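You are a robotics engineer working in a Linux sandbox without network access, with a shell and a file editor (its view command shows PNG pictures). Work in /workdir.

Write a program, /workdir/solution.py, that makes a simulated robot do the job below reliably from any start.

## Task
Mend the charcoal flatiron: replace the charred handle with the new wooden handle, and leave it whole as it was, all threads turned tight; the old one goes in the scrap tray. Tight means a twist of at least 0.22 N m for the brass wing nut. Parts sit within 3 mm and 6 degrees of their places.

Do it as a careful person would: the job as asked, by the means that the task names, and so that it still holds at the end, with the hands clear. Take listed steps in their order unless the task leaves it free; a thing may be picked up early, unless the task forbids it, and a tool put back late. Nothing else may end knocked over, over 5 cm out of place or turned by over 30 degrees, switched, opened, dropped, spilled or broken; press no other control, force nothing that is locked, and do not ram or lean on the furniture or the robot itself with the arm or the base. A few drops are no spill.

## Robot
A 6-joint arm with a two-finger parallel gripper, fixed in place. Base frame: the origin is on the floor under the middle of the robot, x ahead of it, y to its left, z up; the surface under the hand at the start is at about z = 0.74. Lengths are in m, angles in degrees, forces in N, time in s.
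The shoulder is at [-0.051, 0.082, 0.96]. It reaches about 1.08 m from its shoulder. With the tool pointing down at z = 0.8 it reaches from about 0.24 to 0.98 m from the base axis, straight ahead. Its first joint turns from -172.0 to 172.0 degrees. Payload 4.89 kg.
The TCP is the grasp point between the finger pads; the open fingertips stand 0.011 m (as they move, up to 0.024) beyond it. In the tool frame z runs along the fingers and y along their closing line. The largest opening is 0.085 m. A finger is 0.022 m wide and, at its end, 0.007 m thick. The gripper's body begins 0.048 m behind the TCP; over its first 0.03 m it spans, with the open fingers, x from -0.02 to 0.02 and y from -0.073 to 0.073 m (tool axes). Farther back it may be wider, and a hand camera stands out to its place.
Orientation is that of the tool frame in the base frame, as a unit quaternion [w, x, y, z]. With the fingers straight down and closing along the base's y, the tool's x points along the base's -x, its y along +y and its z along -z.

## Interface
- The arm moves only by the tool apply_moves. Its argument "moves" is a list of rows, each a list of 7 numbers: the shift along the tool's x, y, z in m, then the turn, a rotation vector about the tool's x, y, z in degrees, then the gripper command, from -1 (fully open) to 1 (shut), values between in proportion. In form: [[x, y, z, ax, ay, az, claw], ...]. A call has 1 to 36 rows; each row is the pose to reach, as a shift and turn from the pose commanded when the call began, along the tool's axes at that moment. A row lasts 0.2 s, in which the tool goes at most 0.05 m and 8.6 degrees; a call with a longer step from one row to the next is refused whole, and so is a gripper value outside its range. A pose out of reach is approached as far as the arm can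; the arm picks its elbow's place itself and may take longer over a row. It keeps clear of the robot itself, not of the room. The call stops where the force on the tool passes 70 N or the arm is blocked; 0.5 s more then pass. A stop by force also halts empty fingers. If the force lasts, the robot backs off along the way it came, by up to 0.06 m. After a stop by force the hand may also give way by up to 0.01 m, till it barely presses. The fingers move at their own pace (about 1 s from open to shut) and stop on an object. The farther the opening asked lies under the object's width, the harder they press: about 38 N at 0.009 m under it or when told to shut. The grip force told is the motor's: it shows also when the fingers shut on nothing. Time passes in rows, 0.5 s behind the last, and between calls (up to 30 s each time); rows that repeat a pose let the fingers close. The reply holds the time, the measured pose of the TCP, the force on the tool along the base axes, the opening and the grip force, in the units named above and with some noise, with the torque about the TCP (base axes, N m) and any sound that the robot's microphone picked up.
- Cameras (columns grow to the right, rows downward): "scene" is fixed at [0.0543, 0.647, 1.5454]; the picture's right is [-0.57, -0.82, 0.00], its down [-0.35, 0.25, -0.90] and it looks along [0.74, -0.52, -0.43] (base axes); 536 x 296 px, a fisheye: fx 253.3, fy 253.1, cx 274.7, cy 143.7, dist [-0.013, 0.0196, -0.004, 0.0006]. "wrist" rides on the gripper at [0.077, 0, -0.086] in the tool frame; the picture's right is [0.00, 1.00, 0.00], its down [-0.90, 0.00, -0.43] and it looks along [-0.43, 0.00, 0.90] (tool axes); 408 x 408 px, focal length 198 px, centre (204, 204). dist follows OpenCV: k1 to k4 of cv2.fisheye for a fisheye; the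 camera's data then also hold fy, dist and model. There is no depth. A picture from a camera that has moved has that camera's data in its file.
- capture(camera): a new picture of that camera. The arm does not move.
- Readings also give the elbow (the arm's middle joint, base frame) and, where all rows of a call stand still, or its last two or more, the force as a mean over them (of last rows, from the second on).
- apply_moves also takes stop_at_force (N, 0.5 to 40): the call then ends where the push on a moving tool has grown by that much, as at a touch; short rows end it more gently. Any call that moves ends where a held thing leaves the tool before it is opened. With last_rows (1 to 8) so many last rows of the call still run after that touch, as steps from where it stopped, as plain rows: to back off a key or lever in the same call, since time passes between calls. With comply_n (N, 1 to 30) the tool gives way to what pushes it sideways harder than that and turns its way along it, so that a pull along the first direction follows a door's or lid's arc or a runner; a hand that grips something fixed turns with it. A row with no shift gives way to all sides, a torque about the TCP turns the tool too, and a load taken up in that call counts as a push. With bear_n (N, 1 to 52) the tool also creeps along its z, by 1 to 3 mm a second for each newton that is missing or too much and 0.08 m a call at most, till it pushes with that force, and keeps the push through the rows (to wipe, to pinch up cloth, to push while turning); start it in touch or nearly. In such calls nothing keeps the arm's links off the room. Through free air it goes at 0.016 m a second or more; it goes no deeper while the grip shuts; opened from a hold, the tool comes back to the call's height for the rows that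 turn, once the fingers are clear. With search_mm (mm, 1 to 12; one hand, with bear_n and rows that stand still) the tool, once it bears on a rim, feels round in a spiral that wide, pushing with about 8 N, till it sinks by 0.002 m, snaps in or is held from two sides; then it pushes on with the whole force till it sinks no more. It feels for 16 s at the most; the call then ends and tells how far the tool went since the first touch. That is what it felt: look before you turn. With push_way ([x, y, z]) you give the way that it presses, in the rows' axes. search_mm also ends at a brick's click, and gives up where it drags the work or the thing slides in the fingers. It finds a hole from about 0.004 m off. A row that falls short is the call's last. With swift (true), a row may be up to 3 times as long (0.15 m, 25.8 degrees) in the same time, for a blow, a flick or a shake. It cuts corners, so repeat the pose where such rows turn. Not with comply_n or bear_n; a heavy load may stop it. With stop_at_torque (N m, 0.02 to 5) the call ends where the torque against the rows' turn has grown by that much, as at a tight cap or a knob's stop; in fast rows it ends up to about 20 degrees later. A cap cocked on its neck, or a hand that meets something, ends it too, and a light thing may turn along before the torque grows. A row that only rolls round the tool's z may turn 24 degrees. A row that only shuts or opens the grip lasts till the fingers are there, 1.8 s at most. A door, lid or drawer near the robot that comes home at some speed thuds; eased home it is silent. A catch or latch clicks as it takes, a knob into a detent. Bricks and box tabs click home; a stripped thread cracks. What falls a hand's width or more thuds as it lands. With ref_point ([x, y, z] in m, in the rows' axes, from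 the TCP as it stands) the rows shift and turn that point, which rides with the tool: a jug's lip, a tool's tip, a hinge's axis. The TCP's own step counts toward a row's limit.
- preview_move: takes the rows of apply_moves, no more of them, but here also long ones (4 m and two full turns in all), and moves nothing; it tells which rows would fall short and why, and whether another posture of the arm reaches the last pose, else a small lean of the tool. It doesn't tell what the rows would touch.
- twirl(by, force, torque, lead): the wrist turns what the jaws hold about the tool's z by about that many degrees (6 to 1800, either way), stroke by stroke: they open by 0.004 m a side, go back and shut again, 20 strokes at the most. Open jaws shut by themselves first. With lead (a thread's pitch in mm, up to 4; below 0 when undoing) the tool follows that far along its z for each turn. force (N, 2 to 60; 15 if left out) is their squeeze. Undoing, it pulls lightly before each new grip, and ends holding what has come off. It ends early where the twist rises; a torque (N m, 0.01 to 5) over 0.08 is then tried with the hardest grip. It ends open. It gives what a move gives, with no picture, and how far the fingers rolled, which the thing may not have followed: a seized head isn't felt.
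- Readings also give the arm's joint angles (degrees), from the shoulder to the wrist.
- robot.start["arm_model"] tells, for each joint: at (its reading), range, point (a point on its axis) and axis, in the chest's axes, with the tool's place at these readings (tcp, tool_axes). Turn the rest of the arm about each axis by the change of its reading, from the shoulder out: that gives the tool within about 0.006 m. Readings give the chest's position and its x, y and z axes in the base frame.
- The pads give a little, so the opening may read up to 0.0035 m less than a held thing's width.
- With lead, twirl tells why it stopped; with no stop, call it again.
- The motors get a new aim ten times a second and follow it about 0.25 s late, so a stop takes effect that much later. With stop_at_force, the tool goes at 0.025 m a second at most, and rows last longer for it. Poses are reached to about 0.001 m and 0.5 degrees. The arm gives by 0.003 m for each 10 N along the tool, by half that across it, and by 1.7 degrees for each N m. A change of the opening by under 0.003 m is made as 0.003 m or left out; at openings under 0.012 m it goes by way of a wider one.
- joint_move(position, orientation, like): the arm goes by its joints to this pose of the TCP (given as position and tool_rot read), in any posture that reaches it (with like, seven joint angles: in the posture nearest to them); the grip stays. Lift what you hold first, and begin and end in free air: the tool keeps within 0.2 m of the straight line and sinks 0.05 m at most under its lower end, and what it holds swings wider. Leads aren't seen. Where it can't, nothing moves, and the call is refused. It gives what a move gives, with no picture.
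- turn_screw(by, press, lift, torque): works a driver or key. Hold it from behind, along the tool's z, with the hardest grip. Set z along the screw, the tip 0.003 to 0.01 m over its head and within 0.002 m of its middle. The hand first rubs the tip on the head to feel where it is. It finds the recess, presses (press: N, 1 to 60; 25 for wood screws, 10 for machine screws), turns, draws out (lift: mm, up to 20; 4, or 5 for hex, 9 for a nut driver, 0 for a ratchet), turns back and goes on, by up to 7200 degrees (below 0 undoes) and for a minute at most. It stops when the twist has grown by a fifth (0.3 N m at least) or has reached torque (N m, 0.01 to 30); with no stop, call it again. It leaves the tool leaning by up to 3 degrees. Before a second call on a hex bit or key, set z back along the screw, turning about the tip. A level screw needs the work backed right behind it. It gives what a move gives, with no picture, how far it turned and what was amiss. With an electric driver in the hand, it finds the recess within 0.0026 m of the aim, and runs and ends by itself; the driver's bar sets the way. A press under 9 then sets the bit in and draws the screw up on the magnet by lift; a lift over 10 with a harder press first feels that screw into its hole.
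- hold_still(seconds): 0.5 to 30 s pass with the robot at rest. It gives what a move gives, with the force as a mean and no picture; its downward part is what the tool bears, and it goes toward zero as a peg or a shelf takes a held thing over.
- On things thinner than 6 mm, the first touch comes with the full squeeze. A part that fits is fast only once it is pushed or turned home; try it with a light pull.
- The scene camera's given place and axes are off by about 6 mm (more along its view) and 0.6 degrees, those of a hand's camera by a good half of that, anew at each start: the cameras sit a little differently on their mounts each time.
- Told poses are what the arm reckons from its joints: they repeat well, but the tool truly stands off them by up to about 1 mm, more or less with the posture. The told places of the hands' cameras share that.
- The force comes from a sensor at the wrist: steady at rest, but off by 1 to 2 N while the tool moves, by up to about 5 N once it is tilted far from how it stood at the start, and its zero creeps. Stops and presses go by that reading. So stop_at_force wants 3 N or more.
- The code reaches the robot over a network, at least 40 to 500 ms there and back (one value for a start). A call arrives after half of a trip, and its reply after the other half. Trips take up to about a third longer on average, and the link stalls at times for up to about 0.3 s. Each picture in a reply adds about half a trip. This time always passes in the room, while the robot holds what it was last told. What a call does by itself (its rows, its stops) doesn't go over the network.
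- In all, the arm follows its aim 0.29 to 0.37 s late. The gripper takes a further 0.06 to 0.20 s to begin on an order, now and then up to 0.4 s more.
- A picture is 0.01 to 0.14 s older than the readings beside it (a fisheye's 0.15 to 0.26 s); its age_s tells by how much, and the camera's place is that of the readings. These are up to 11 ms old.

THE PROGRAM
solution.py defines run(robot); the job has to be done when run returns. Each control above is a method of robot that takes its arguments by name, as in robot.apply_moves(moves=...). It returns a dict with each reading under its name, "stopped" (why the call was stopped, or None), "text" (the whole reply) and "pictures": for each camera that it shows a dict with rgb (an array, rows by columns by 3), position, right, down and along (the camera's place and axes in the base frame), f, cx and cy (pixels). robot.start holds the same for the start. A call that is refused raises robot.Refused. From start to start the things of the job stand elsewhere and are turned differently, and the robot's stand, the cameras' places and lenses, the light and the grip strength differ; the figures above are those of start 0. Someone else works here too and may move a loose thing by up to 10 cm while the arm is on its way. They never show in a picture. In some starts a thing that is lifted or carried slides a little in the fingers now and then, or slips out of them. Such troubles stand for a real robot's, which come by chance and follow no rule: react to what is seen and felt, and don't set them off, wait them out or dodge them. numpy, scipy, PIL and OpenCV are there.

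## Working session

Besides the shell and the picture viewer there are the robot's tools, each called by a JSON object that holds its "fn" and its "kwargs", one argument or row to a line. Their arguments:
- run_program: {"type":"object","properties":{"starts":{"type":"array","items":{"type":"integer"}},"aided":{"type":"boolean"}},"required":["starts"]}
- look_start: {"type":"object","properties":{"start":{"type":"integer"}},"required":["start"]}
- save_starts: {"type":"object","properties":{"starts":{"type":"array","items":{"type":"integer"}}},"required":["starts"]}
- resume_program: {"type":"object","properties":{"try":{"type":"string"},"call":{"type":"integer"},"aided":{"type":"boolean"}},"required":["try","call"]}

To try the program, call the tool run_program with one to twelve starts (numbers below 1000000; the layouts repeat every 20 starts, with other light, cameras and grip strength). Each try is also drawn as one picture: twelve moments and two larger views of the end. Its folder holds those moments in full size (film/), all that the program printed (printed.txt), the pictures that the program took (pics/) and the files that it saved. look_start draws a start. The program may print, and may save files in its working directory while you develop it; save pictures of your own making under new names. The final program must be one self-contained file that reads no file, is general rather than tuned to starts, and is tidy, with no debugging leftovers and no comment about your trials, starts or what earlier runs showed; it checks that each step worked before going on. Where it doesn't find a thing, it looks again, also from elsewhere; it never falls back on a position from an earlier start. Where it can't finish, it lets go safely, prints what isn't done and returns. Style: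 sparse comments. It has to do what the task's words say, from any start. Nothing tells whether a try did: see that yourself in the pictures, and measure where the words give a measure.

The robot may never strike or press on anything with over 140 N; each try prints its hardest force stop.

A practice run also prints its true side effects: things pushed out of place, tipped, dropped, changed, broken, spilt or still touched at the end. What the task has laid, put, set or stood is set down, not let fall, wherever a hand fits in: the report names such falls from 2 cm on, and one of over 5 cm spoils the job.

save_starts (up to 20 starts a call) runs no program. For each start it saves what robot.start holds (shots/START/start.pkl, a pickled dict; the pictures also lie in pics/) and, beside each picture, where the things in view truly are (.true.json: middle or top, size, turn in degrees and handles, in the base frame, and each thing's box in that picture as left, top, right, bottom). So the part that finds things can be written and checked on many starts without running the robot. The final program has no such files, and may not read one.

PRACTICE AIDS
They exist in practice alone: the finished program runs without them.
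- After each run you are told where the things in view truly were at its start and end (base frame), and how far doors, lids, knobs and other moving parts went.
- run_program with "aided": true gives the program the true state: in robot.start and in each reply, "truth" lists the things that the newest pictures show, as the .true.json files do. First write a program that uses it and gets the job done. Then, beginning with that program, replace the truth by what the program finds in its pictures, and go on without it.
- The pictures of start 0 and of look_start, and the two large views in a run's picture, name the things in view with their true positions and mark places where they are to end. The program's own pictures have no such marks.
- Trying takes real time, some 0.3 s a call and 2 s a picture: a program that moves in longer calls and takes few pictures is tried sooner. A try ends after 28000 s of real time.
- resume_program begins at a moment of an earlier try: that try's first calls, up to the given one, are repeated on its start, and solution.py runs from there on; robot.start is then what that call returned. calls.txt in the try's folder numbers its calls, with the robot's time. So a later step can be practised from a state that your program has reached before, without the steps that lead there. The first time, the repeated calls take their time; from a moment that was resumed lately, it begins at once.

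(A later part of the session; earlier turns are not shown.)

```bash
cd /workdir; cat > lib0.py <<'EOF'
import numpy as np, pickle, cv2
from scipy.spatial.transform import Rotation as Rot

def quat_R(q):
    return Rot.from_quat([q[1], q[2], q[3], q[0]]).as_matrix()
DOWN = np.diag([-1.0, 1.0, -1.0])
def down(yaw, pitch=0.0):
    return Rot.from_euler('z', yaw, degrees=True).as_matrix() @ DOWN @ Rot.from_euler('y', pitch, degrees=True).as_matrix()
def claw(w):
    return float(np.clip(1 - 2 * w / 0.085, -1, 1))

class Arm:
    def __init__(s, robot):
        s.r = robot; s.last = robot.start
        s.p = np.array(s.last['position']); s.R = quat_R(s.last['tool_rot']); s.g = claw(s.last['opening'])
        s.log = []
    def note(s, tag, r):
        s.last = r
        print(tag, 't', r.get('t'), 'p', r.get('position'), 'q', r.get('tool_rot'), 'F', r.get('contact_force'), 'M', r.get('moment'), 'o', r.get('opening'), r.get('grip_force'), 'j', r.get('joint angles'), 'stop', r.get('stopped'))
        return r
    def go(s, p=None, R=None, g=None, step=0.04, ang=8.0, hold=0, tag='go', **kw):
        p = s.p if p is None else np.array(p, float); R = s.R if R is None else R
        g = s.g if g is None else g
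        d = s.R.T @ (p - s.p); rv = np.degrees(Rot.from_matrix(s.R.T @ R).as_rotvec())
        n = int(max(1, np.ceil(np.linalg.norm(d) / step), np.ceil(np.linalg.norm(rv) / ang)))
        if n + hold > 36:
            mid = s.R @ Rot.from_rotvec(np.radians(rv / 2)).as_matrix()
            s.go((p + s.p) / 2, mid, g, step, ang, **kw)
            return s.go(p, R, g, step, ang, hold, tag, **kw)
        rows = [[*(d * min(k, n) / n), *(rv * min(k, n) / n), g] for k in range(1, n + 1 + hold)]
        r = s.r.apply_moves(moves=[[float(v) for v in row] for row in rows], **kw)
        s.p, s.R, s.g = p, R, g
        if r['stopped']:
            s.p = np.array(r['position']); s.R = quat_R(r['tool_rot'])
        return s.note(tag, r)
EOF
cat lib0.py > solution.py; cat >> solution.py <<'EOF'

def run(robot):
    a = Arm(robot)
    print(robot.start['truth'])
    shots = []
    def view(target, dist, yaw, pitch):
        R = down(yaw, pitch)
        along = R @ np.array([-0.43, 0, 0.9]); up = R @ np.array([0.9, 0, 0.43])
        cam = np.array(target) - dist * along + 0.25 * dist * up * -1
        p = cam - R @ np.array([0.077, 0, -0.086])
        r = a.go(p, R)
        print(list(r.keys()), list(r['pictures'].keys()))
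        shots.append(r)
    a.go([0.36, 0.655, 1.12], down(0))
    print(a.last['text'])
    a.go([0.358, 0.655, 0.95], down(0)); shots.append(a.last)
    a.go([0.358, 0.655, 0.925], down(90)); shots.append(a.last)
    a.go([0.426, 0.655, 0.95], down(90)); shots.append(a.last)
    a.go([0.426, 0.655, 1.0], down(90)); shots.append(a.last)
    a.go([0.358, 0.62, 0.93], down(90, -45)); shots.append(a.last)
    a.go([0.358, 0.62, 0.95], down(90, 0)); shots.append(a.last)
    a.go([0.358, 0.66, 0.94], down(90, 40)); shots.append(a.last)
    a.go([0.15, 0.66, 0.98], down(90, 0)); shots.append(a.last)
    a.go([0.13, 0.685, 0.82], down(70, 0)); shots.append(a.last)
    a.go([0.13, 0.685, 1.0], down(70, 0))
    a.go([0.655, 0.65, 1.0], down(0, 0)); shots.append(a.last)
    r = robot.capture(camera='wrist'); print(r['text'], r.keys())
    pickle.dump(shots, open('shots.pkl', 'wb'))
EOF
```

```text
(no output)
```

{"fn": "run_program", "kwargs": {
  "starts": [0],
  "aided": true
}}

```text
start 0: the program ran to its end; ended at 26 s after 13 calls; force stops 0; side effects: none; picture: runs/003_start0/film.png
truly, at the start (base frame, m): new wooden handle middle [0.13, 0.685, 0.762], turned 159.0 degrees; brass wing nut middle [0.358, 0.655, 0.897], turned 0.0 degrees; brass wing nut middle [0.494, 0.655, 0.897], turned 0.0 degrees; charred handle middle [0.426, 0.655, 0.882], turned 0.0 degrees; scrap top [0.655, 0.65, 0.756], turned 0.0 degrees; charcoal flatiron middle [0.413, 0.655, 0.823], turned 0.0 degrees
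truly, at the end (base frame, m): new wooden handle middle [0.13, 0.685, 0.762], turned 159.0 degrees; brass wing nut middle [0.358, 0.655, 0.897], turned 0.0 degrees; brass wing nut middle [0.494, 0.655, 0.897], turned 0.0 degrees; charred handle middle [0.426, 0.655, 0.882], turned 0.0 degrees; scrap top [0.655, 0.65, 0.756], turned 0.0 degrees; scrap tray middle [0.655, 0.65, 0.764], turned 0.0 degrees; charcoal flatiron middle [0.413, 0.655, 0.823], turned 0.0 degrees; small t-shirt middle [0.9, 0.688, 0.772], its own corners (two of the hem, then the upper outer ends) [[0.929, 0.59, 0.746], [0.942, 0.679, 0.742], [0.972, 0.759, 0.743], [0.806, 0.653, 0.741]], the middle of its top edge [0.865, 0.787, 0.749], 23% lying open; teal work board middle [0.42, 0.645, 0.746], turned 0.0 degrees
0.0 j [54.7, 30.9, 0.0, 53.6, 84.3, 90.1, 54.8] stop None
t: 1.8
position: [0.3593, 0.6551, 1.1197]
tool_rot: [-0.001, 0.001, 1.0, -0.002]
contact_force: [-0.1, -0.5, 0.4]
moment: [0.07, -0.02, 0.01]
opening: 0.0852
grip_force: 0.0
joint angles: [54.7, 30.9, 0.0, 53.6, 84.3, 90.1, 54.8]
elbow: [0.18, 0.1819, 1.3251]
joints allow a turn about the tool's z of: [120.0, -230.0]
chest position: [0.0001, -0.0001, 0.96]
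chest axes: [[1.0, 0.0, -0.0001], [0.0, 1.0, 0.0], [0.0001, 0.0, 1.0]]
go t 3.6 p [0.357, 0.6549, 0.9497] q [0.0, 0.001, 1.0, -0.001] F [-0.4, -0.1, 0.5] M [0.02, -0.06, 0.0] o 0.0852 0.0 j [54.9, 33.5, 0.0, 74.7, 108.1, 90.0, 55.0] stop None
go t 6.9 p [0.3579, 0.6558, 0.9251] q [0.001, 0.708, -0.706, 0.0] F [-0.2, -0.2, 0.5] M [0.02, -0.03, 0.0] o 0.0852 0.0 j [54.9, 34.8, 0.0, 76.4, 111.1, 90.0, -35.3] stop None
go t 8.1 p [0.4254, 0.6554, 0.9501] q [0.001, 0.708, -0.706, 0.0] F [-1.0, -0.3, 0.3] M [0.03, -0.15, 0.0] o 0.0852 0.1 j [50.6, 37.9, 0.0, 67.4, 105.1, 90.0, -39.5] stop None
go t 9.4 p [0.4255, 0.6551, 0.9996] q [0.001, 0.708, -0.706, 0.001] F [-0.7, -0.9, -0.5] M [0.13, -0.1, -0.02] o 0.0852 0.2 j [50.6, 36.2, 0.0, 62.7, 98.8, 90.0, -39.5] stop None
go t 11.5 p [0.358, 0.6201, 0.9305] q [-0.273, 0.655, -0.651, -0.269] F [4.1, -1.5, 1.0] M [0.09, 0.45, 0.41] o 0.0852 0.1 j [42.1, 25.6, 0.0, 113.9, 173.5, 58.4, -38.4] stop None
go t 13.5 p [0.3574, 0.6204, 0.9505] q [-0.002, 0.708, -0.706, -0.001] F [-0.2, -0.4, 0.6] M [0.07, -0.03, -0.01] o 0.0852 0.0 j [53.1, 29.1, 0.0, 81.7, 111.1, 89.9, -37.0] stop None
go t 15.4 p [0.3576, 0.6606, 0.9411] q [0.24, 0.666, -0.663, 0.242] F [-2.5, 0.7, 0.1] M [-0.11, -0.3, 0.24] o 0.0852 0.0 j [61.1, 65.9, 0.0, 16.5, 46.3, 108.2, -23.1] stop None
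go t 17.4 p [0.1494, 0.6599, 0.9798] q [0.0, -0.706, 0.708, -0.003] F [0.2, -0.6, 0.7] M [0.1, 0.06, 0.0] o 0.0852 0.0 j [70.8, 25.2, 0.0, 83.1, 108.1, 90.2, -19.2] stop None
go t 19.4 p [0.1299, 0.6854, 0.8204] q [0.001, -0.574, 0.819, 0.0] F [-0.2, -0.9, 0.4] M [0.14, -0.02, 0.01] o 0.0852 0.0 j [73.0, 37.8, 0.0, 88.7, 126.6, 90.0, 3.0] stop None
go t 21.3 p [0.1296, 0.6847, 1.0004] q [0.0, -0.574, 0.819, 0.0] F [-0.5, -0.3, 0.3] M [0.04, -0.06, -0.02] o 0.0852 0.1 j [73.0, 27.3, 0.0, 76.8, 104.0, 90.0, 2.9] stop None
go t 25.1 p [0.6534, 0.649, 0.9996] q [0.003, -0.001, 1.0, 0.003] F [-0.4, -0.6, 0.5] M [0.07, -0.05, -0.02] o 0.0852 0.2 j [38.8, 67.8, 0.0, 4.5, 72.8, 89.9, 38.7] stop None
taken dict_keys(['stopped', 'text', 'taken', 'truth', 'pictures'])
```

```bash
cd /workdir; ls -R runs/003_start0; head -c 2500 runs/003_start0/printed.txt; cat runs/003_start0/calls.txt
```

```text
runs/003_start0:
calls.txt
film
film.png
pics
printed.txt
shots.pkl
solution.py

runs/003_start0/film:
00_0s.png
01_0s.png
02_7s.png
03_7s.png
04_14s.png
05_14s.png
06_19s.png
07_19s.png
08_25s.png
09_25s.png
10_26s.png
11_26s.png

runs/003_start0/pics:
000_scene.json
000_scene.png
000_wrist.json
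000_wrist.png
017_wrist.json
017_wrist.png
[{'name': 'new wooden handle', 'centre': [0.13, 0.685, 0.762], 'size': [0.162, 0.028, 0.021], 'yaw': 159.0, 'tilt': 0, 'foot_top_z': [0.752, 0.773]}, {'name': 'brass wing nut', 'centre': [0.358, 0.655, 0.897], 'size': [0.036, 0.016, 0.019], 'yaw': 0.0, 'tilt': 0, 'foot_top_z': [0.888, 0.907]}, {'name': 'brass wing nut', 'centre': [0.494, 0.655, 0.897], 'size': [0.036, 0.016, 0.019], 'yaw': 0.0, 'tilt': 0, 'foot_top_z': [0.888, 0.907]}, {'name': 'charred handle', 'centre': [0.426, 0.655, 0.882], 'size': [0.162, 0.028, 0.021], 'yaw': 0.0, 'tilt': 0, 'foot_top_z': [0.872, 0.893]}, {'name': 'scrap', 'top': [0.655, 0.65, 0.756], 'size': [0.114, 0.214], 'yaw': 0.0}, {'name': 'charcoal flatiron', 'centre': [0.413, 0.655, 0.823], 'size': [0.215, 0.106, 0.143], 'yaw': 0.0, 'tilt': 0, 'foot_top_z': [0.752, 0.895]}]
go t 1.8 p [0.3593, 0.6551, 1.1197] q [-0.001, 0.001, 1.0, -0.002] F [-0.1, -0.5, 0.4] M [0.07, -0.02, 0.01] o 0.0852 0.0 j [54.7, 30.9, 0.0, 53.6, 84.3, 90.1, 54.8] stop None
t: 1.8
position: [0.3593, 0.6551, 1.1197]
tool_rot: [-0.001, 0.001, 1.0, -0.002]
contact_force: [-0.1, -0.5, 0.4]
moment: [0.07, -0.02, 0.01]
opening: 0.0852
grip_force: 0.0
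joint angles: [54.7, 30.9, 0.0, 53.6, 84.3, 90.1, 54.8]
elbow: [0.18, 0.1819, 1.3251]
joints allow a turn about the tool's z of: [120.0, -230.0]
chest position: [0.0001, -0.0001, 0.96]
chest axes: [[1.0, 0.0, -0.0001], [0.0, 1.0, 0.0], [0.0001, 0.0, 1.0]]
go t 3.6 p [0.357, 0.6549, 0.9497] q [0.0, 0.001, 1.0, -0.001] F [-0.4, -0.1, 0.5] M [0.02, -0.06, 0.0] o 0.0852 0.0 j [54.9, 33.5, 0.0, 74.7, 108.1, 90.0, 55.0] stop None
go t 6.9 p [0.3579, 0.6558, 0.9251] q [0.001, 0.708, -0.706, 0.0] F [-0.2, -0.2, 0.5] M [0.02, -0.03, 0.0] o 0.0852 0.0 j [54.9, 34.8, 0.0, 76.4, 111.1, 90.0, -35.3] stop None
go t 8.1 p [0.4254, 0.6554, 0.9501] q [0.001, 0.708, -0.706, 0.0] F [-1.0, -0.3, 0.3] M [0.03, -0.15, 0.0] o 0.0852 0.1 j [50.6, 37.9, 0.0, 67.4, 105.1, 90.0, -39.5] stop None
go t 9.4 p [0.4255, 0.6551, 0.9996] q [0.001, 0.708, -0.706, 0.001] F [-0.7, -0.9, -0.5] M [0.13, -0.1, -0.02] o 0.0852 0.2 j [50.6, 36.2, 0.0, 62.7, 98.8, 90.0, -39.5] stop None
go t 11.5 p [0.358, 0.6201, 0.9305] q [-0.273, 0.655, -0.651, -0.269] F [4.1, -1.5, 1.0] M [0.09, 0.45, 0.41] o 0.0852 0.1 j [42.1, 25.6, 0.0, 113.9, 173.5, 58.4, -38.4] stop None
go t 13.5 p [0.3574, 0.6204, 0.9505] q [-0.002, 0.708, -0.706, -0.001] F [-0.2, -0.4, 0.6] M [0.07, -0.03, -0.01] o 0.0852 0.0 j [53.1, 29.1, 0.0, 81.7, 111.1, 89.9, -37.0] stop None
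go t 15.4 p1 1.8 s apply_moves
2 3.6 s apply_moves
3 6.9 s apply_moves
4 8.1 s apply_moves
5 9.4 s apply_moves
6 11.5 s apply_moves
7 13.5 s apply_moves
8 15.4 s apply_moves
9 17.4 s apply_moves
10 19.4 s apply_moves
11 21.3 s apply_moves
12 25.1 s apply_moves
13 25.3 s capture
```

View /workdir/runs/003_start0/film.png

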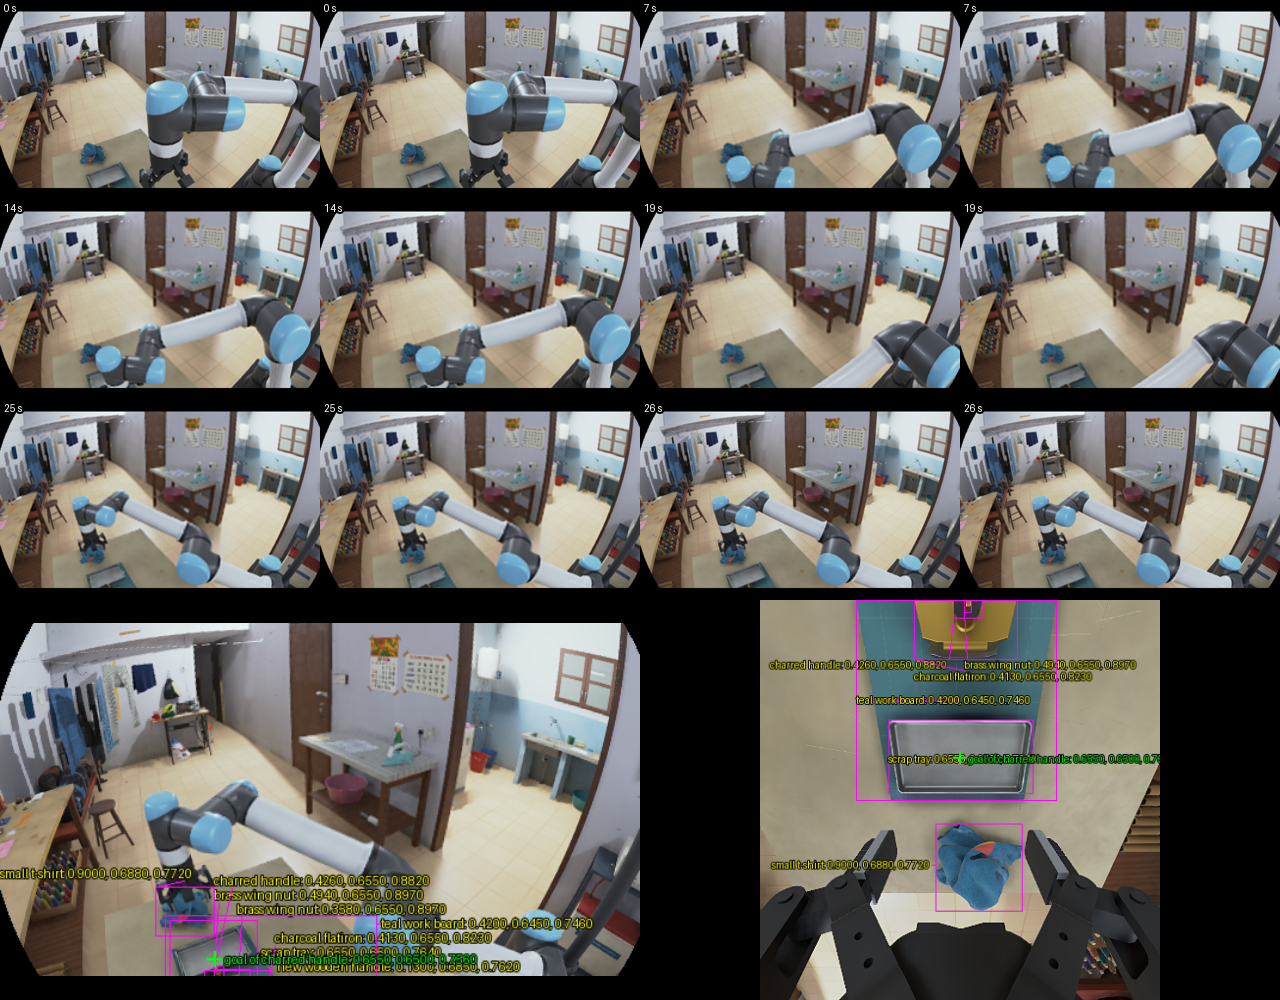

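```bash
cd /workdir; python3 -c "
import pickle
S=pickle.load(open('runs/003_start0/shots.pkl','rb'))
for s in S: print(type(s),list(s.keys()), type(s['pictures']), list(s['pictures'].keys()))
"; tail -5 runs/003_start0/printed.txt; cat runs/003_start0/pics/017_wrist.json
```

```text
<class 'dict'> ['stopped', 'text', 't', 'position', 'tool_rot', 'contact_force', 'moment', 'opening', 'grip_force', 'joint angles', 'elbow', "joints allow a turn about the tool's z of", 'chest position', 'chest axes', 'truth', 'pictures'] <class 'dict'> []
<class 'dict'> ['stopped', 'text', 't', 'position', 'tool_rot', 'contact_force', 'moment', 'opening', 'grip_force', 'joint angles', 'elbow', "joints allow a turn about the tool's z of", 'chest position', 'chest axes', 'truth', 'pictures'] <class 'dict'> []
<class 'dict'> ['stopped', 'text', 't', 'position', 'tool_rot', 'contact_force', 'moment', 'opening', 'grip_force', 'joint angles', 'elbow', "joints allow a turn about the tool's z of", 'chest position', 'chest axes', 'truth', 'pictures'] <class 'dict'> []
<class 'dict'> ['stopped', 'text', 't', 'position', 'tool_rot', 'contact_force', 'moment', 'opening', 'grip_force', 'joint angles', 'elbow', "joints allow a turn about the tool's z of", 'chest position', 'chest axes', 'truth', 'pictures'] <class 'dict'> []
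<class 'dict'> ['stopped', 'text', 't', 'position', 'tool_rot', 'contact_force', 'moment', 'opening', 'grip_force', 'joint angles', 'elbow', "joints allow a turn about the tool's z of", 'chest position', 'chest axes', 'truth', 'pictures'] <class 'dict'> []
<class 'dict'> ['stopped', 'text', 't', 'position', 'tool_rot', 'contact_force', 'moment', 'opening', 'grip_force', 'joint angles', 'elbow', "joints allow a turn about the tool's z of", 'chest position', 'chest axes', 'truth', 'pictures'] <class 'dict'> []
<class 'dict'> ['stopped', 'text', 't', 'position', 'tool_rot', 'contact_force', 'moment', 'opening', 'grip_force', 'joint angles', 'elbow', "joints allow a turn about the tool's z of", 'chest position', 'chest axes', 'truth', 'pictures'] <class 'dict'> []
<class 'dict'> ['stopped', 'text', 't', 'position', 'tool_rot', 'contact_force', 'moment', 'opening', 'grip_force', 'joint angles', 'elbow', "joints allow a turn about the tool's z of", 'chest position', 'chest axes', 'truth', 'pictures'] <class 'dict'> []
<class 'dict'> ['stopped', 'text', 't', 'position', 'tool_rot', 'contact_force', 'moment', 'opening', 'grip_force', 'joint angles', 'elbow', "joints allow a turn about the tool's z of", 'chest position', 'chest axes', 'truth', 'pictures'] <class 'dict'> []
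<class 'dict'> ['stopped', 'text', 't', 'position', 'tool_rot', 'contact_force', 'moment', 'opening', 'grip_force', 'joint angles', 'elbow', "joints allow a turn about the tool's z of", 'chest position', 'chest axes', 'truth', 'pictures'] <class 'dict'> []
go t 17.4 p [0.1494, 0.6599, 0.9798] q [0.0, -0.706, 0.708, -0.003] F [0.2, -0.6, 0.7] M [0.1, 0.06, 0.0] o 0.0852 0.0 j [70.8, 25.2, 0.0, 83.1, 108.1, 90.2, -19.2] stop None
go t 19.4 p [0.1299, 0.6854, 0.8204] q [0.001, -0.574, 0.819, 0.0] F [-0.2, -0.9, 0.4] M [0.14, -0.02, 0.01] o 0.0852 0.0 j [73.0, 37.8, 0.0, 88.7, 126.6, 90.0, 3.0] stop None
go t 21.3 p [0.1296, 0.6847, 1.0004] q [0.0, -0.574, 0.819, 0.0] F [-0.5, -0.3, 0.3] M [0.04, -0.06, -0.02] o 0.0852 0.1 j [73.0, 27.3, 0.0, 76.8, 104.0, 90.0, 2.9] stop None
go t 25.1 p [0.6534, 0.649, 0.9996] q [0.003, -0.001, 1.0, 0.003] F [-0.4, -0.6, 0.5] M [0.07, -0.05, -0.02] o 0.0852 0.2 j [38.8, 67.8, 0.0, 4.5, 72.8, 89.9, 38.7] stop None
taken dict_keys(['stopped', 'text', 'taken', 'truth', 'pictures'])
{"position": [0.5755, 0.6479, 1.0849], "right": [-0.003, 1.0, 0.0076], "down": [0.8993, -0.0006, 0.4372], "along": [0.4372, 0.0081, -0.8993], "f": 198.2, "cx": 204.0, "cy": 204.0, "age_s": 0.04}
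```

```bash
cd /workdir; cat lib0.py > solution.py; cat >> solution.py <<'EOF'

def run(robot):
    a = Arm(robot)
    shots = []
    def shot(p, R):
        a.go(p, R, hold=2)
        r = robot.capture(camera='wrist')
        shots.append(dict(a.last, pictures=r['pictures'], truth=r.get('truth')))
    shot([0.36, 0.655, 1.12], down(0))
    shot([0.358, 0.655, 0.95], down(0))
    shot([0.358, 0.655, 0.925], down(90))
    shot([0.426, 0.655, 0.95], down(90))
    shot([0.426, 0.655, 1.0], down(90))
    shot([0.358, 0.63, 0.925], down(90, -45))
    shot([0.358, 0.62, 0.95], down(90, 0))
    shot([0.358, 0.66, 0.93], down(90, 25))
    shot([0.15, 0.66, 0.98], down(90, 0))
    shot([0.13, 0.685, 0.82], down(70, 0))
    shot([0.13, 0.66, 0.785], down(70, -30))
    shot([0.13, 0.685, 0.785], down(-21, 0))
    pickle.dump(shots, open('shots.pkl', 'wb'))
EOF
cat > mont.py <<'EOF'
import sys, glob, cv2, numpy as np
def mont(files, out, cols=3, scale=1.0, crop=None):
    ims=[]
    for f in files:
        im=cv2.imread(f)
        if crop: im=im[crop[1]:crop[3],crop[0]:crop[2]]
        im=cv2.resize(im,None,fx=scale,fy=scale,interpolation=cv2.INTER_CUBIC)
        cv2.putText(im,f.split('/')[-1][:3],(5,20),0,0.6,(0,0,255),2)
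        ims.append(im)
    while len(ims)%cols: ims.append(np.zeros_like(ims[0]))
    cv2.imwrite(out,np.vstack([np.hstack(ims[i:i+cols]) for i in range(0,len(ims),cols)]))
if __name__=='__main__':
    run=sys.argv[1]; sel=sys.argv[2]; cols=int(sys.argv[3]); scale=float(sys.argv[4])
    crop=[int(v) for v in sys.argv[5].split(',')] if len(sys.argv)>5 else None
    fs=sorted(glob.glob(f'runs/{run}*/pics/*_wrist.png'))
    fs=eval(f'fs[{sel}]') if ':' in sel else [fs[int(i)] for i in sel.split(',')]
    mont(fs,'my/m.png',cols,scale,crop)
EOF
```

```text
(no output)
```

{"fn": "run_program", "kwargs": {
  "starts": [0],
  "aided": true
}}

```text
start 0: the program ran to its end; ended at 33 s after 24 calls; force stops 0; side effects: none; picture: runs/004_start0/film.png
truly, at the start (base frame, m): new wooden handle middle [0.13, 0.685, 0.762], turned 159.0 degrees; brass wing nut middle [0.358, 0.655, 0.897], turned 0.0 degrees; brass wing nut middle [0.494, 0.655, 0.897], turned 0.0 degrees; charred handle middle [0.426, 0.655, 0.882], turned 0.0 degrees; scrap top [0.655, 0.65, 0.756], turned 0.0 degrees; charcoal flatiron middle [0.413, 0.655, 0.823], turned 0.0 degrees
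truly, at the end (base frame, m): new wooden handle middle [0.13, 0.685, 0.762], turned 159.0 degrees; brass wing nut middle [0.358, 0.655, 0.897], turned 0.0 degrees; brass wing nut middle [0.494, 0.655, 0.897], turned 0.0 degrees; charred handle middle [0.426, 0.655, 0.882], turned 0.0 degrees; scrap top [0.655, 0.65, 0.756], turned 0.0 degrees; teal work board middle [0.42, 0.645, 0.746], turned 0.0 degrees; charcoal flatiron middle [0.413, 0.655, 0.823], turned 0.0 degrees
go t 2.2 p [0.3597, 0.6552, 1.1194] q [0.0, 0.001, 1.0, -0.001] F [-0.3, -0.4, 0.4] M [0.05, -0.05, 0.0] o 0.0852 0.1 j [54.7, 30.9, 0.0, 53.8, 84.5, 90.0, 54.8] stop None
go t 4.8 p [0.3578, 0.6551, 0.9504] q [0.0, 0.001, 1.0, -0.001] F [0.1, -0.6, 1.2] M [0.08, 0.01, 0.01] o 0.0852 0.0 j [54.8, 33.5, 0.0, 74.6, 108.0, 90.0, 54.9] stop None
go t 8.7 p [0.358, 0.6556, 0.9248] q [-0.001, -0.707, 0.708, 0.0] F [-0.5, -0.3, 1.3] M [0.05, -0.07, 0.02] o 0.0852 0.0 j [54.8, 34.8, 0.0, 76.4, 111.1, 90.0, -35.0] stop None
go t 10.7 p [0.4254, 0.6552, 0.9497] q [-0.001, -0.706, 0.708, 0.0] F [-0.5, -0.5, 0.3] M [0.07, -0.07, 0.0] o 0.0852 0.0 j [50.6, 37.8, 0.0, 67.5, 105.2, 90.0, -39.3] stop None
go t 12.7 p [0.4249, 0.655, 0.9997] q [-0.001, -0.706, 0.708, 0.0] F [0.1, -0.2, -0.4] M [0.02, 0.03, -0.02] o 0.0852 0.1 j [50.6, 36.2, 0.0, 62.7, 98.8, 90.0, -39.3] stop None
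go t 15.5 p [0.3577, 0.6299, 0.9254] q [-0.27, 0.655, -0.652, -0.27] F [3.5, -2.3, 1.6] M [0.1, 0.39, 0.34] o 0.0852 0.1 j [42.9, 27.0, 0.0, 112.4, 173.5, 58.8, -37.7] stop None
go t 18.3 p [0.3577, 0.6201, 0.9505] q [0.001, -0.707, 0.707, 0.002] F [-0.1, 0.1, 0.0] M [-0.01, -0.01, -0.02] o 0.0852 0.0 j [53.0, 29.2, 0.0, 81.5, 110.9, 89.8, -37.0] stop None
go t 20.6 p [0.3578, 0.6603, 0.9304] q [-0.154, -0.69, 0.691, -0.152] F [-2.3, 0.4, -0.1] M [-0.06, -0.31, 0.15] o 0.0852 0.0 j [59.2, 50.0, 0.0, 46.8, 74.9, 102.4, -28.3] stop None
go t 23.4 p [0.1496, 0.6603, 0.9803] q [0.001, -0.706, 0.708, 0.001] F [0.0, -0.3, 0.6] M [0.05, 0.01, -0.01] o 0.0852 0.1 j [70.7, 25.0, 0.0, 83.2, 108.4, 90.0, -19.3] stop None
go t 26.0 p [0.1298, 0.6853, 0.8199] q [-0.001, -0.573, 0.82, 0.002] F [0.3, -0.5, 0.9] M [0.07, 0.04, 0.01] o 0.0852 0.0 j [72.9, 37.8, 0.0, 88.8, 126.6, 89.8, 3.0] stop None
go t 28.4 p [0.1296, 0.6609, 0.785] q [0.213, -0.553, 0.791, 0.15] F [1.9, -0.7, 1.0] M [0.03, 0.29, 0.14] o 0.0852 0.1 j [72.9, 38.5, 0.0, 114.3, 182.9, 91.4, 2.6] stop None
go t 32.4 p [0.1297, 0.6852, 0.7849] q [0.002, 0.182, 0.983, 0.002] F [-0.6, -0.6, 0.5] M [0.1, -0.08, 0.0] o 0.0852 0.1 j [73.0, 40.7, 0.0, 90.0, 130.9, 90.1, 94.0] stop None
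```

```bash
cd /workdir; python3 mont.py 004 1: 4 1.1
```

```text
(no output)
```

View /workdir/my/m.png

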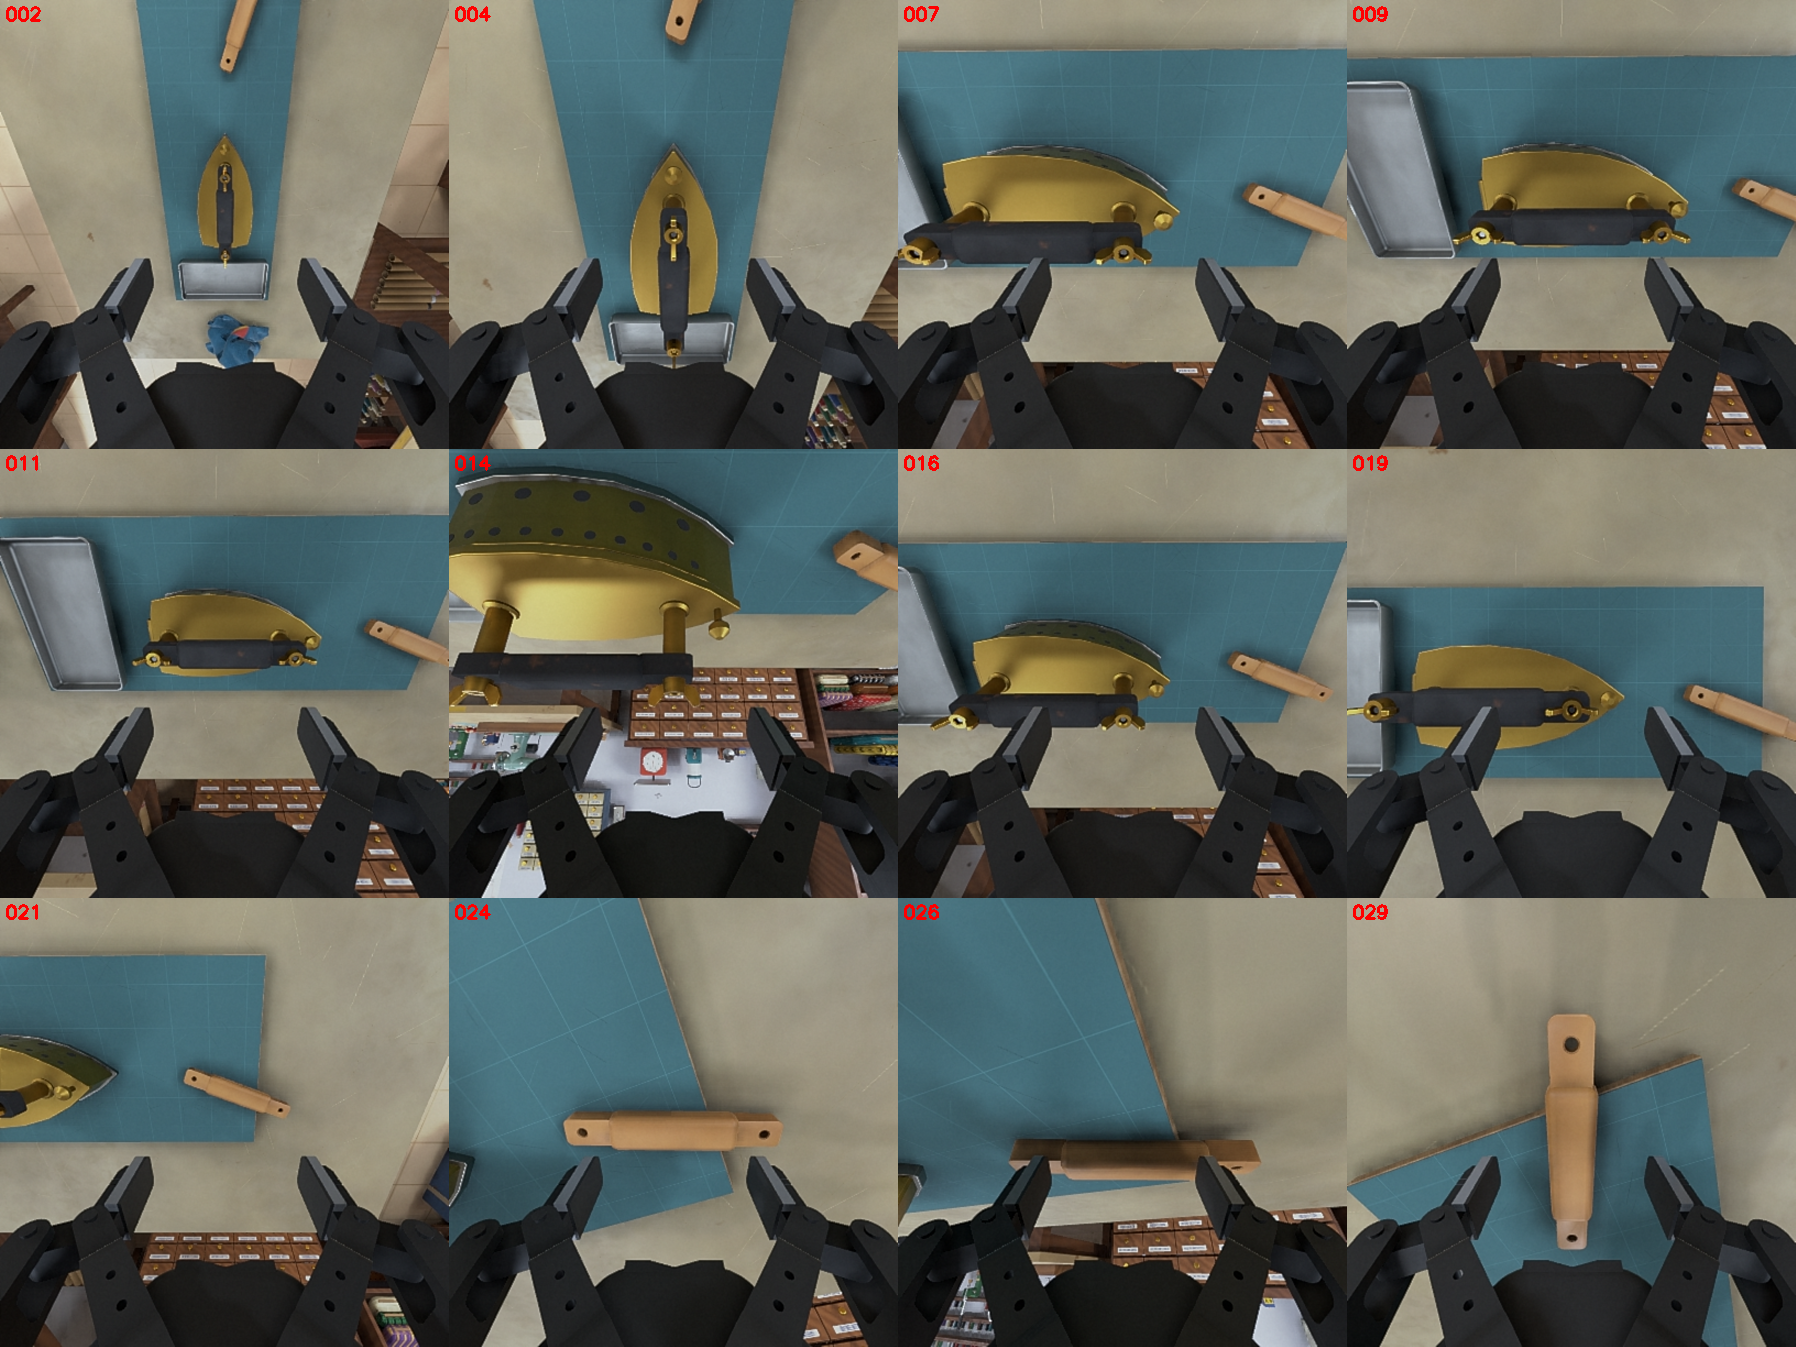

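```bash
cd /workdir; python3 -c "
import cv2,numpy as np
d='runs/004_start0/pics/'
def c(n,x,y,r=40,s=6):
    im=cv2.imread(d+n+'_wrist.png'); im=cv2.copyMakeBorder(im,r,r,r,r,0)
    return cv2.resize(im[y:y+2*r,x:x+2*r],None,fx=s,fy=s,interpolation=cv2.INTER_CUBIC)
cv2.imwrite('my/m.png',np.vstack([np.hstack([c('007',205,228),c('014',205,215),c('019',205,238)]),np.hstack([c('004',205,215),c('029',205,135),c('014',35,215)])]))
"
```

```text
(no output)
```

View /workdir/my/m.png

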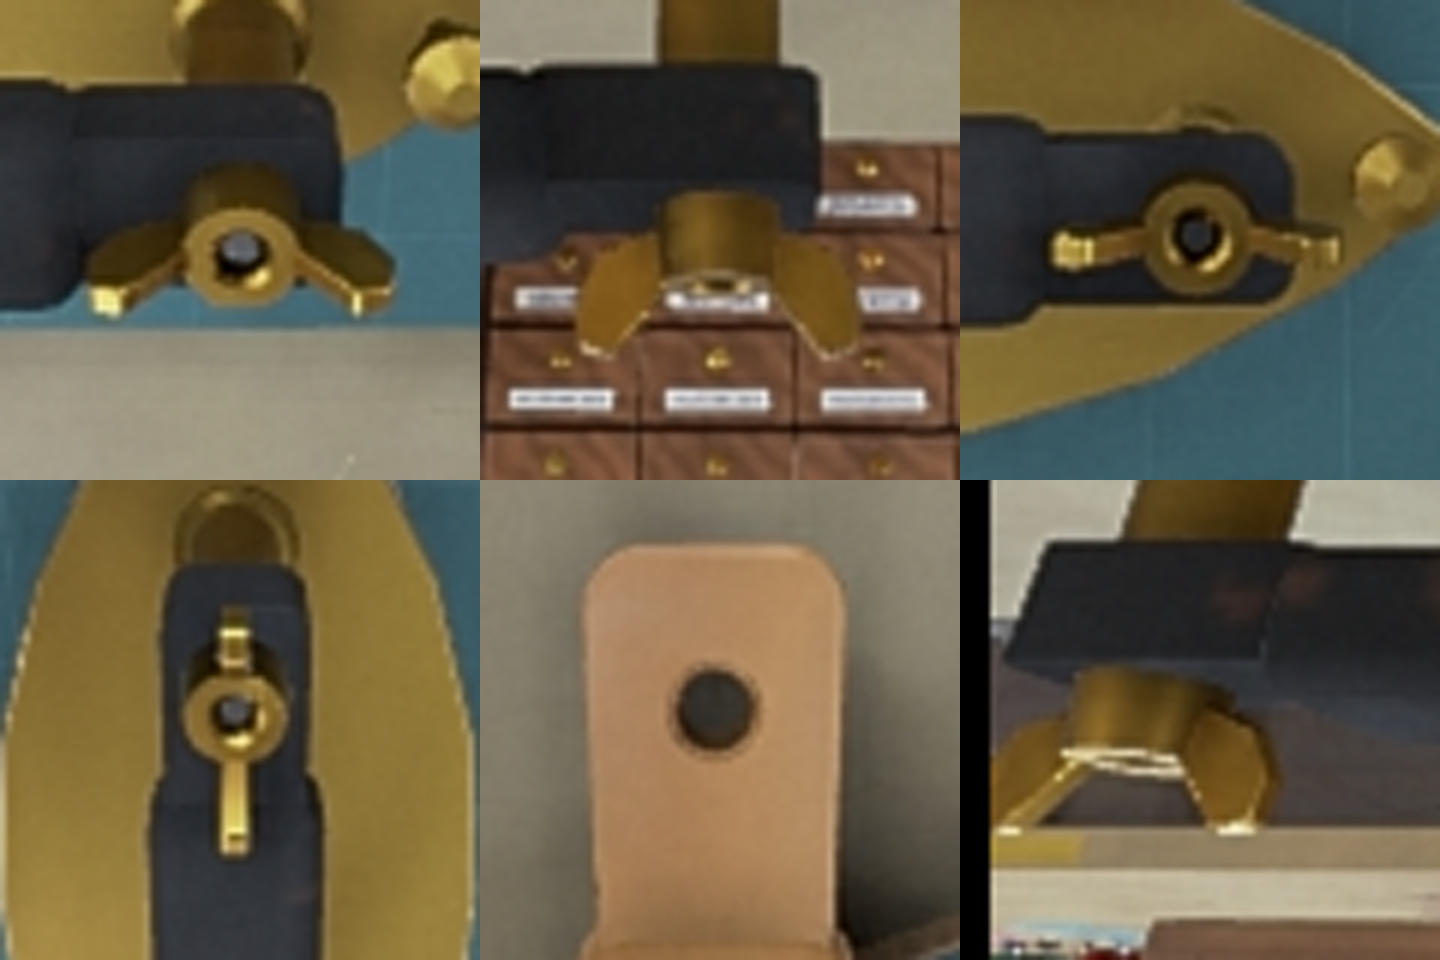

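```bash
cd /workdir; cat lib0.py > solution.py; cat >> solution.py <<'EOF'

def run(robot):
    a = Arm(robot)
    shots = []
    def shot():
        r = robot.capture(camera='wrist')
        shots.append(dict(a.last, pictures=r['pictures'], truth=r.get('truth')))
        for t in r['truth']:
            if 'nut' in t['name'] or 'iron' in t['name']: print('    ', t['name'], t['centre'], t['yaw'], t['tilt'], t['foot_top_z'])
    # fingertip length at several openings, on the board
    a.go([0.25, 0.57, 1.0], down(0))
    for w in (0.085, 0.044, 0.028, 0.016):
        a.go([0.25, 0.57, 0.785], down(0), g=claw(w), hold=5, tag='pre')
        a.go([0.25, 0.57, 0.755], down(0), step=0.001, stop_at_force=4, tag='touch')
        a.note('still', robot.hold_still(seconds=0.6))
    a.go([0.25, 0.57, 0.97], down(0))
    a.go([0.358, 0.655, 0.95], down(0), g=claw(0.03))
    a.go([0.358, 0.655, 0.914], down(0), step=0.01, hold=3)
    shot()
    a.go(g=1, hold=4, tag='shut')
    a.note('still', robot.hold_still(seconds=1))
    shot()
    for k in range(1, 13):
        a.go([0.358, 0.655, 0.914 + 0.001 * k * 15 / 360], down(15 * k), ang=5, hold=2, tag='turn')
    shot()
    pickle.dump(shots, open('shots.pkl', 'wb'))
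EOF
```

```text
(no output)
```

{"fn": "run_program", "kwargs": {
  "starts": [0],
  "aided": true
}}

```text
start 0: the program ran to its end; ended at 67 s after 33 calls; force stops 0; side effects: ci nut is still touched; picture: runs/005_start0/film.png
truly, at the start (base frame, m): new wooden handle middle [0.13, 0.685, 0.762], turned 159.0 degrees; brass wing nut middle [0.358, 0.655, 0.897], turned 0.0 degrees; brass wing nut middle [0.494, 0.655, 0.897], turned 0.0 degrees; charred handle middle [0.426, 0.655, 0.882], turned 0.0 degrees; scrap top [0.655, 0.65, 0.756], turned 0.0 degrees; charcoal flatiron middle [0.413, 0.655, 0.823], turned 0.0 degrees
truly, at the end (base frame, m): new wooden handle middle [0.13, 0.685, 0.762], turned 159.0 degrees; brass wing nut middle [0.358, 0.655, 0.898], turned 157.0 degrees; charred handle middle [0.426, 0.655, 0.882], turned 0.0 degrees; charcoal flatiron middle [0.413, 0.655, 0.823], turned 0.0 degrees; teal work board middle [0.42, 0.645, 0.746], turned 0.0 degrees; scrap tray middle [0.655, 0.65, 0.764], turned 0.0 degrees
ass wing nut [0.494, 0.655, 0.897] 0.0 0 [0.888, 0.907]
     charcoal flatiron [0.413, 0.655, 0.823] 0.0 0 [0.752, 0.895]
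turn t 44.5 p [0.3579, 0.6545, 0.9151] q [0.001, -0.132, 0.991, 0.002] F [-0.8, -0.1, 3.8] M [-0.02, -0.07, 0.03] o 0.0147 37.8 j [54.8, 35.0, 0.0, 77.6, 112.8, 89.9, 39.6] stop None
turn t 46.4 p [0.358, 0.6545, 0.9154] q [0.0, -0.256, 0.967, 0.002] F [-0.8, -0.8, 3.1] M [0.16, -0.08, -0.1] o 0.0141 37.6 j [54.7, 35.0, 0.0, 77.6, 112.9, 89.8, 25.0] stop None
turn t 48.5 p [0.358, 0.6545, 0.9155] q [0.0, -0.383, 0.924, 0.003] F [-0.4, -0.5, 3.2] M [0.07, -0.04, -0.04] o 0.0141 37.3 j [54.7, 35.0, 0.0, 77.6, 112.8, 89.8, 9.7] stop None
turn t 50.3 p [0.358, 0.6545, 0.9155] q [0.001, -0.499, 0.866, 0.002] F [-0.3, -0.8, 3.5] M [0.09, -0.03, -0.05] o 0.0141 37.5 j [54.7, 35.0, 0.0, 77.6, 112.7, 89.7, -5.2] stop None
turn t 52.4 p [0.358, 0.6545, 0.9156] q [0.0, -0.61, 0.793, 0.003] F [-0.8, -0.5, 5.7] M [0.0, -0.06, -0.04] o 0.0141 37.4 j [54.7, 35.0, 0.0, 77.5, 112.7, 89.7, -20.4] stop None
turn t 54.2 p [0.3579, 0.6545, 0.9156] q [0.001, -0.706, 0.708, 0.003] F [-0.4, -1.2, 5.4] M [0.09, -0.01, -0.03] o 0.0141 37.8 j [54.7, 35.0, 0.0, 77.5, 112.7, 89.7, -35.1] stop None
turn t 56.3 p [0.358, 0.6545, 0.916] q [0.0, 0.793, -0.609, -0.001] F [-0.4, -1.4, 5.0] M [0.12, 0.0, -0.03] o 0.0141 37.7 j [54.8, 35.1, 0.0, 77.5, 112.6, 89.9, -50.2] stop None
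turn t 58.2 p [0.3579, 0.6545, 0.916] q [-0.001, 0.867, -0.499, -0.002] F [-0.3, -0.5, 5.3] M [0.0, 0.01, -0.03] o 0.0141 37.7 j [54.7, 35.1, 0.0, 77.5, 112.6, 89.8, -65.5] stop None
turn t 60.2 p [0.3579, 0.6544, 0.9161] q [-0.001, 0.924, -0.383, -0.002] F [-0.4, -0.8, 5.6] M [0.05, 0.0, -0.04] o 0.0141 37.5 j [54.7, 35.1, 0.0, 77.5, 112.6, 89.8, -80.2] stop None
turn t 62.3 p [0.3579, 0.6544, 0.9161] q [-0.001, 0.966, -0.258, -0.002] F [-0.7, -0.7, 5.2] M [0.02, -0.03, -0.04] o 0.0141 37.5 j [54.7, 35.1, 0.0, 77.4, 112.5, 89.7, -95.4] stop None
turn t 64.2 p [0.358, 0.6544, 0.9162] q [0.0, 0.991, -0.132, -0.003] F [-0.6, -0.6, 5.3] M [0.0, -0.03, -0.04] o 0.0141 38.1 j [54.7, 35.1, 0.0, 77.3, 112.4, 89.7, -110.1] stop None
turn t 66.2 p [0.3579, 0.6543, 0.9162] q [-0.002, 1.0, -0.001, -0.001] F [-0.3, -0.6, 5.1] M [0.02, 0.03, -0.04] o 0.0141 37.7 j [54.7, 35.0, 0.0, 77.6, 112.7, 89.8, -125.2] stop None
     brass wing nut [0.358, 0.655, 0.898] 157.0 0 [0.888, 0.907]
     brass wing nut [0.494, 0.655, 0.897] 0.0 0 [0.888, 0.907]
     charcoal flatiron [0.413, 0.655, 0.823] 0.0 0 [0.752, 0.895]
```

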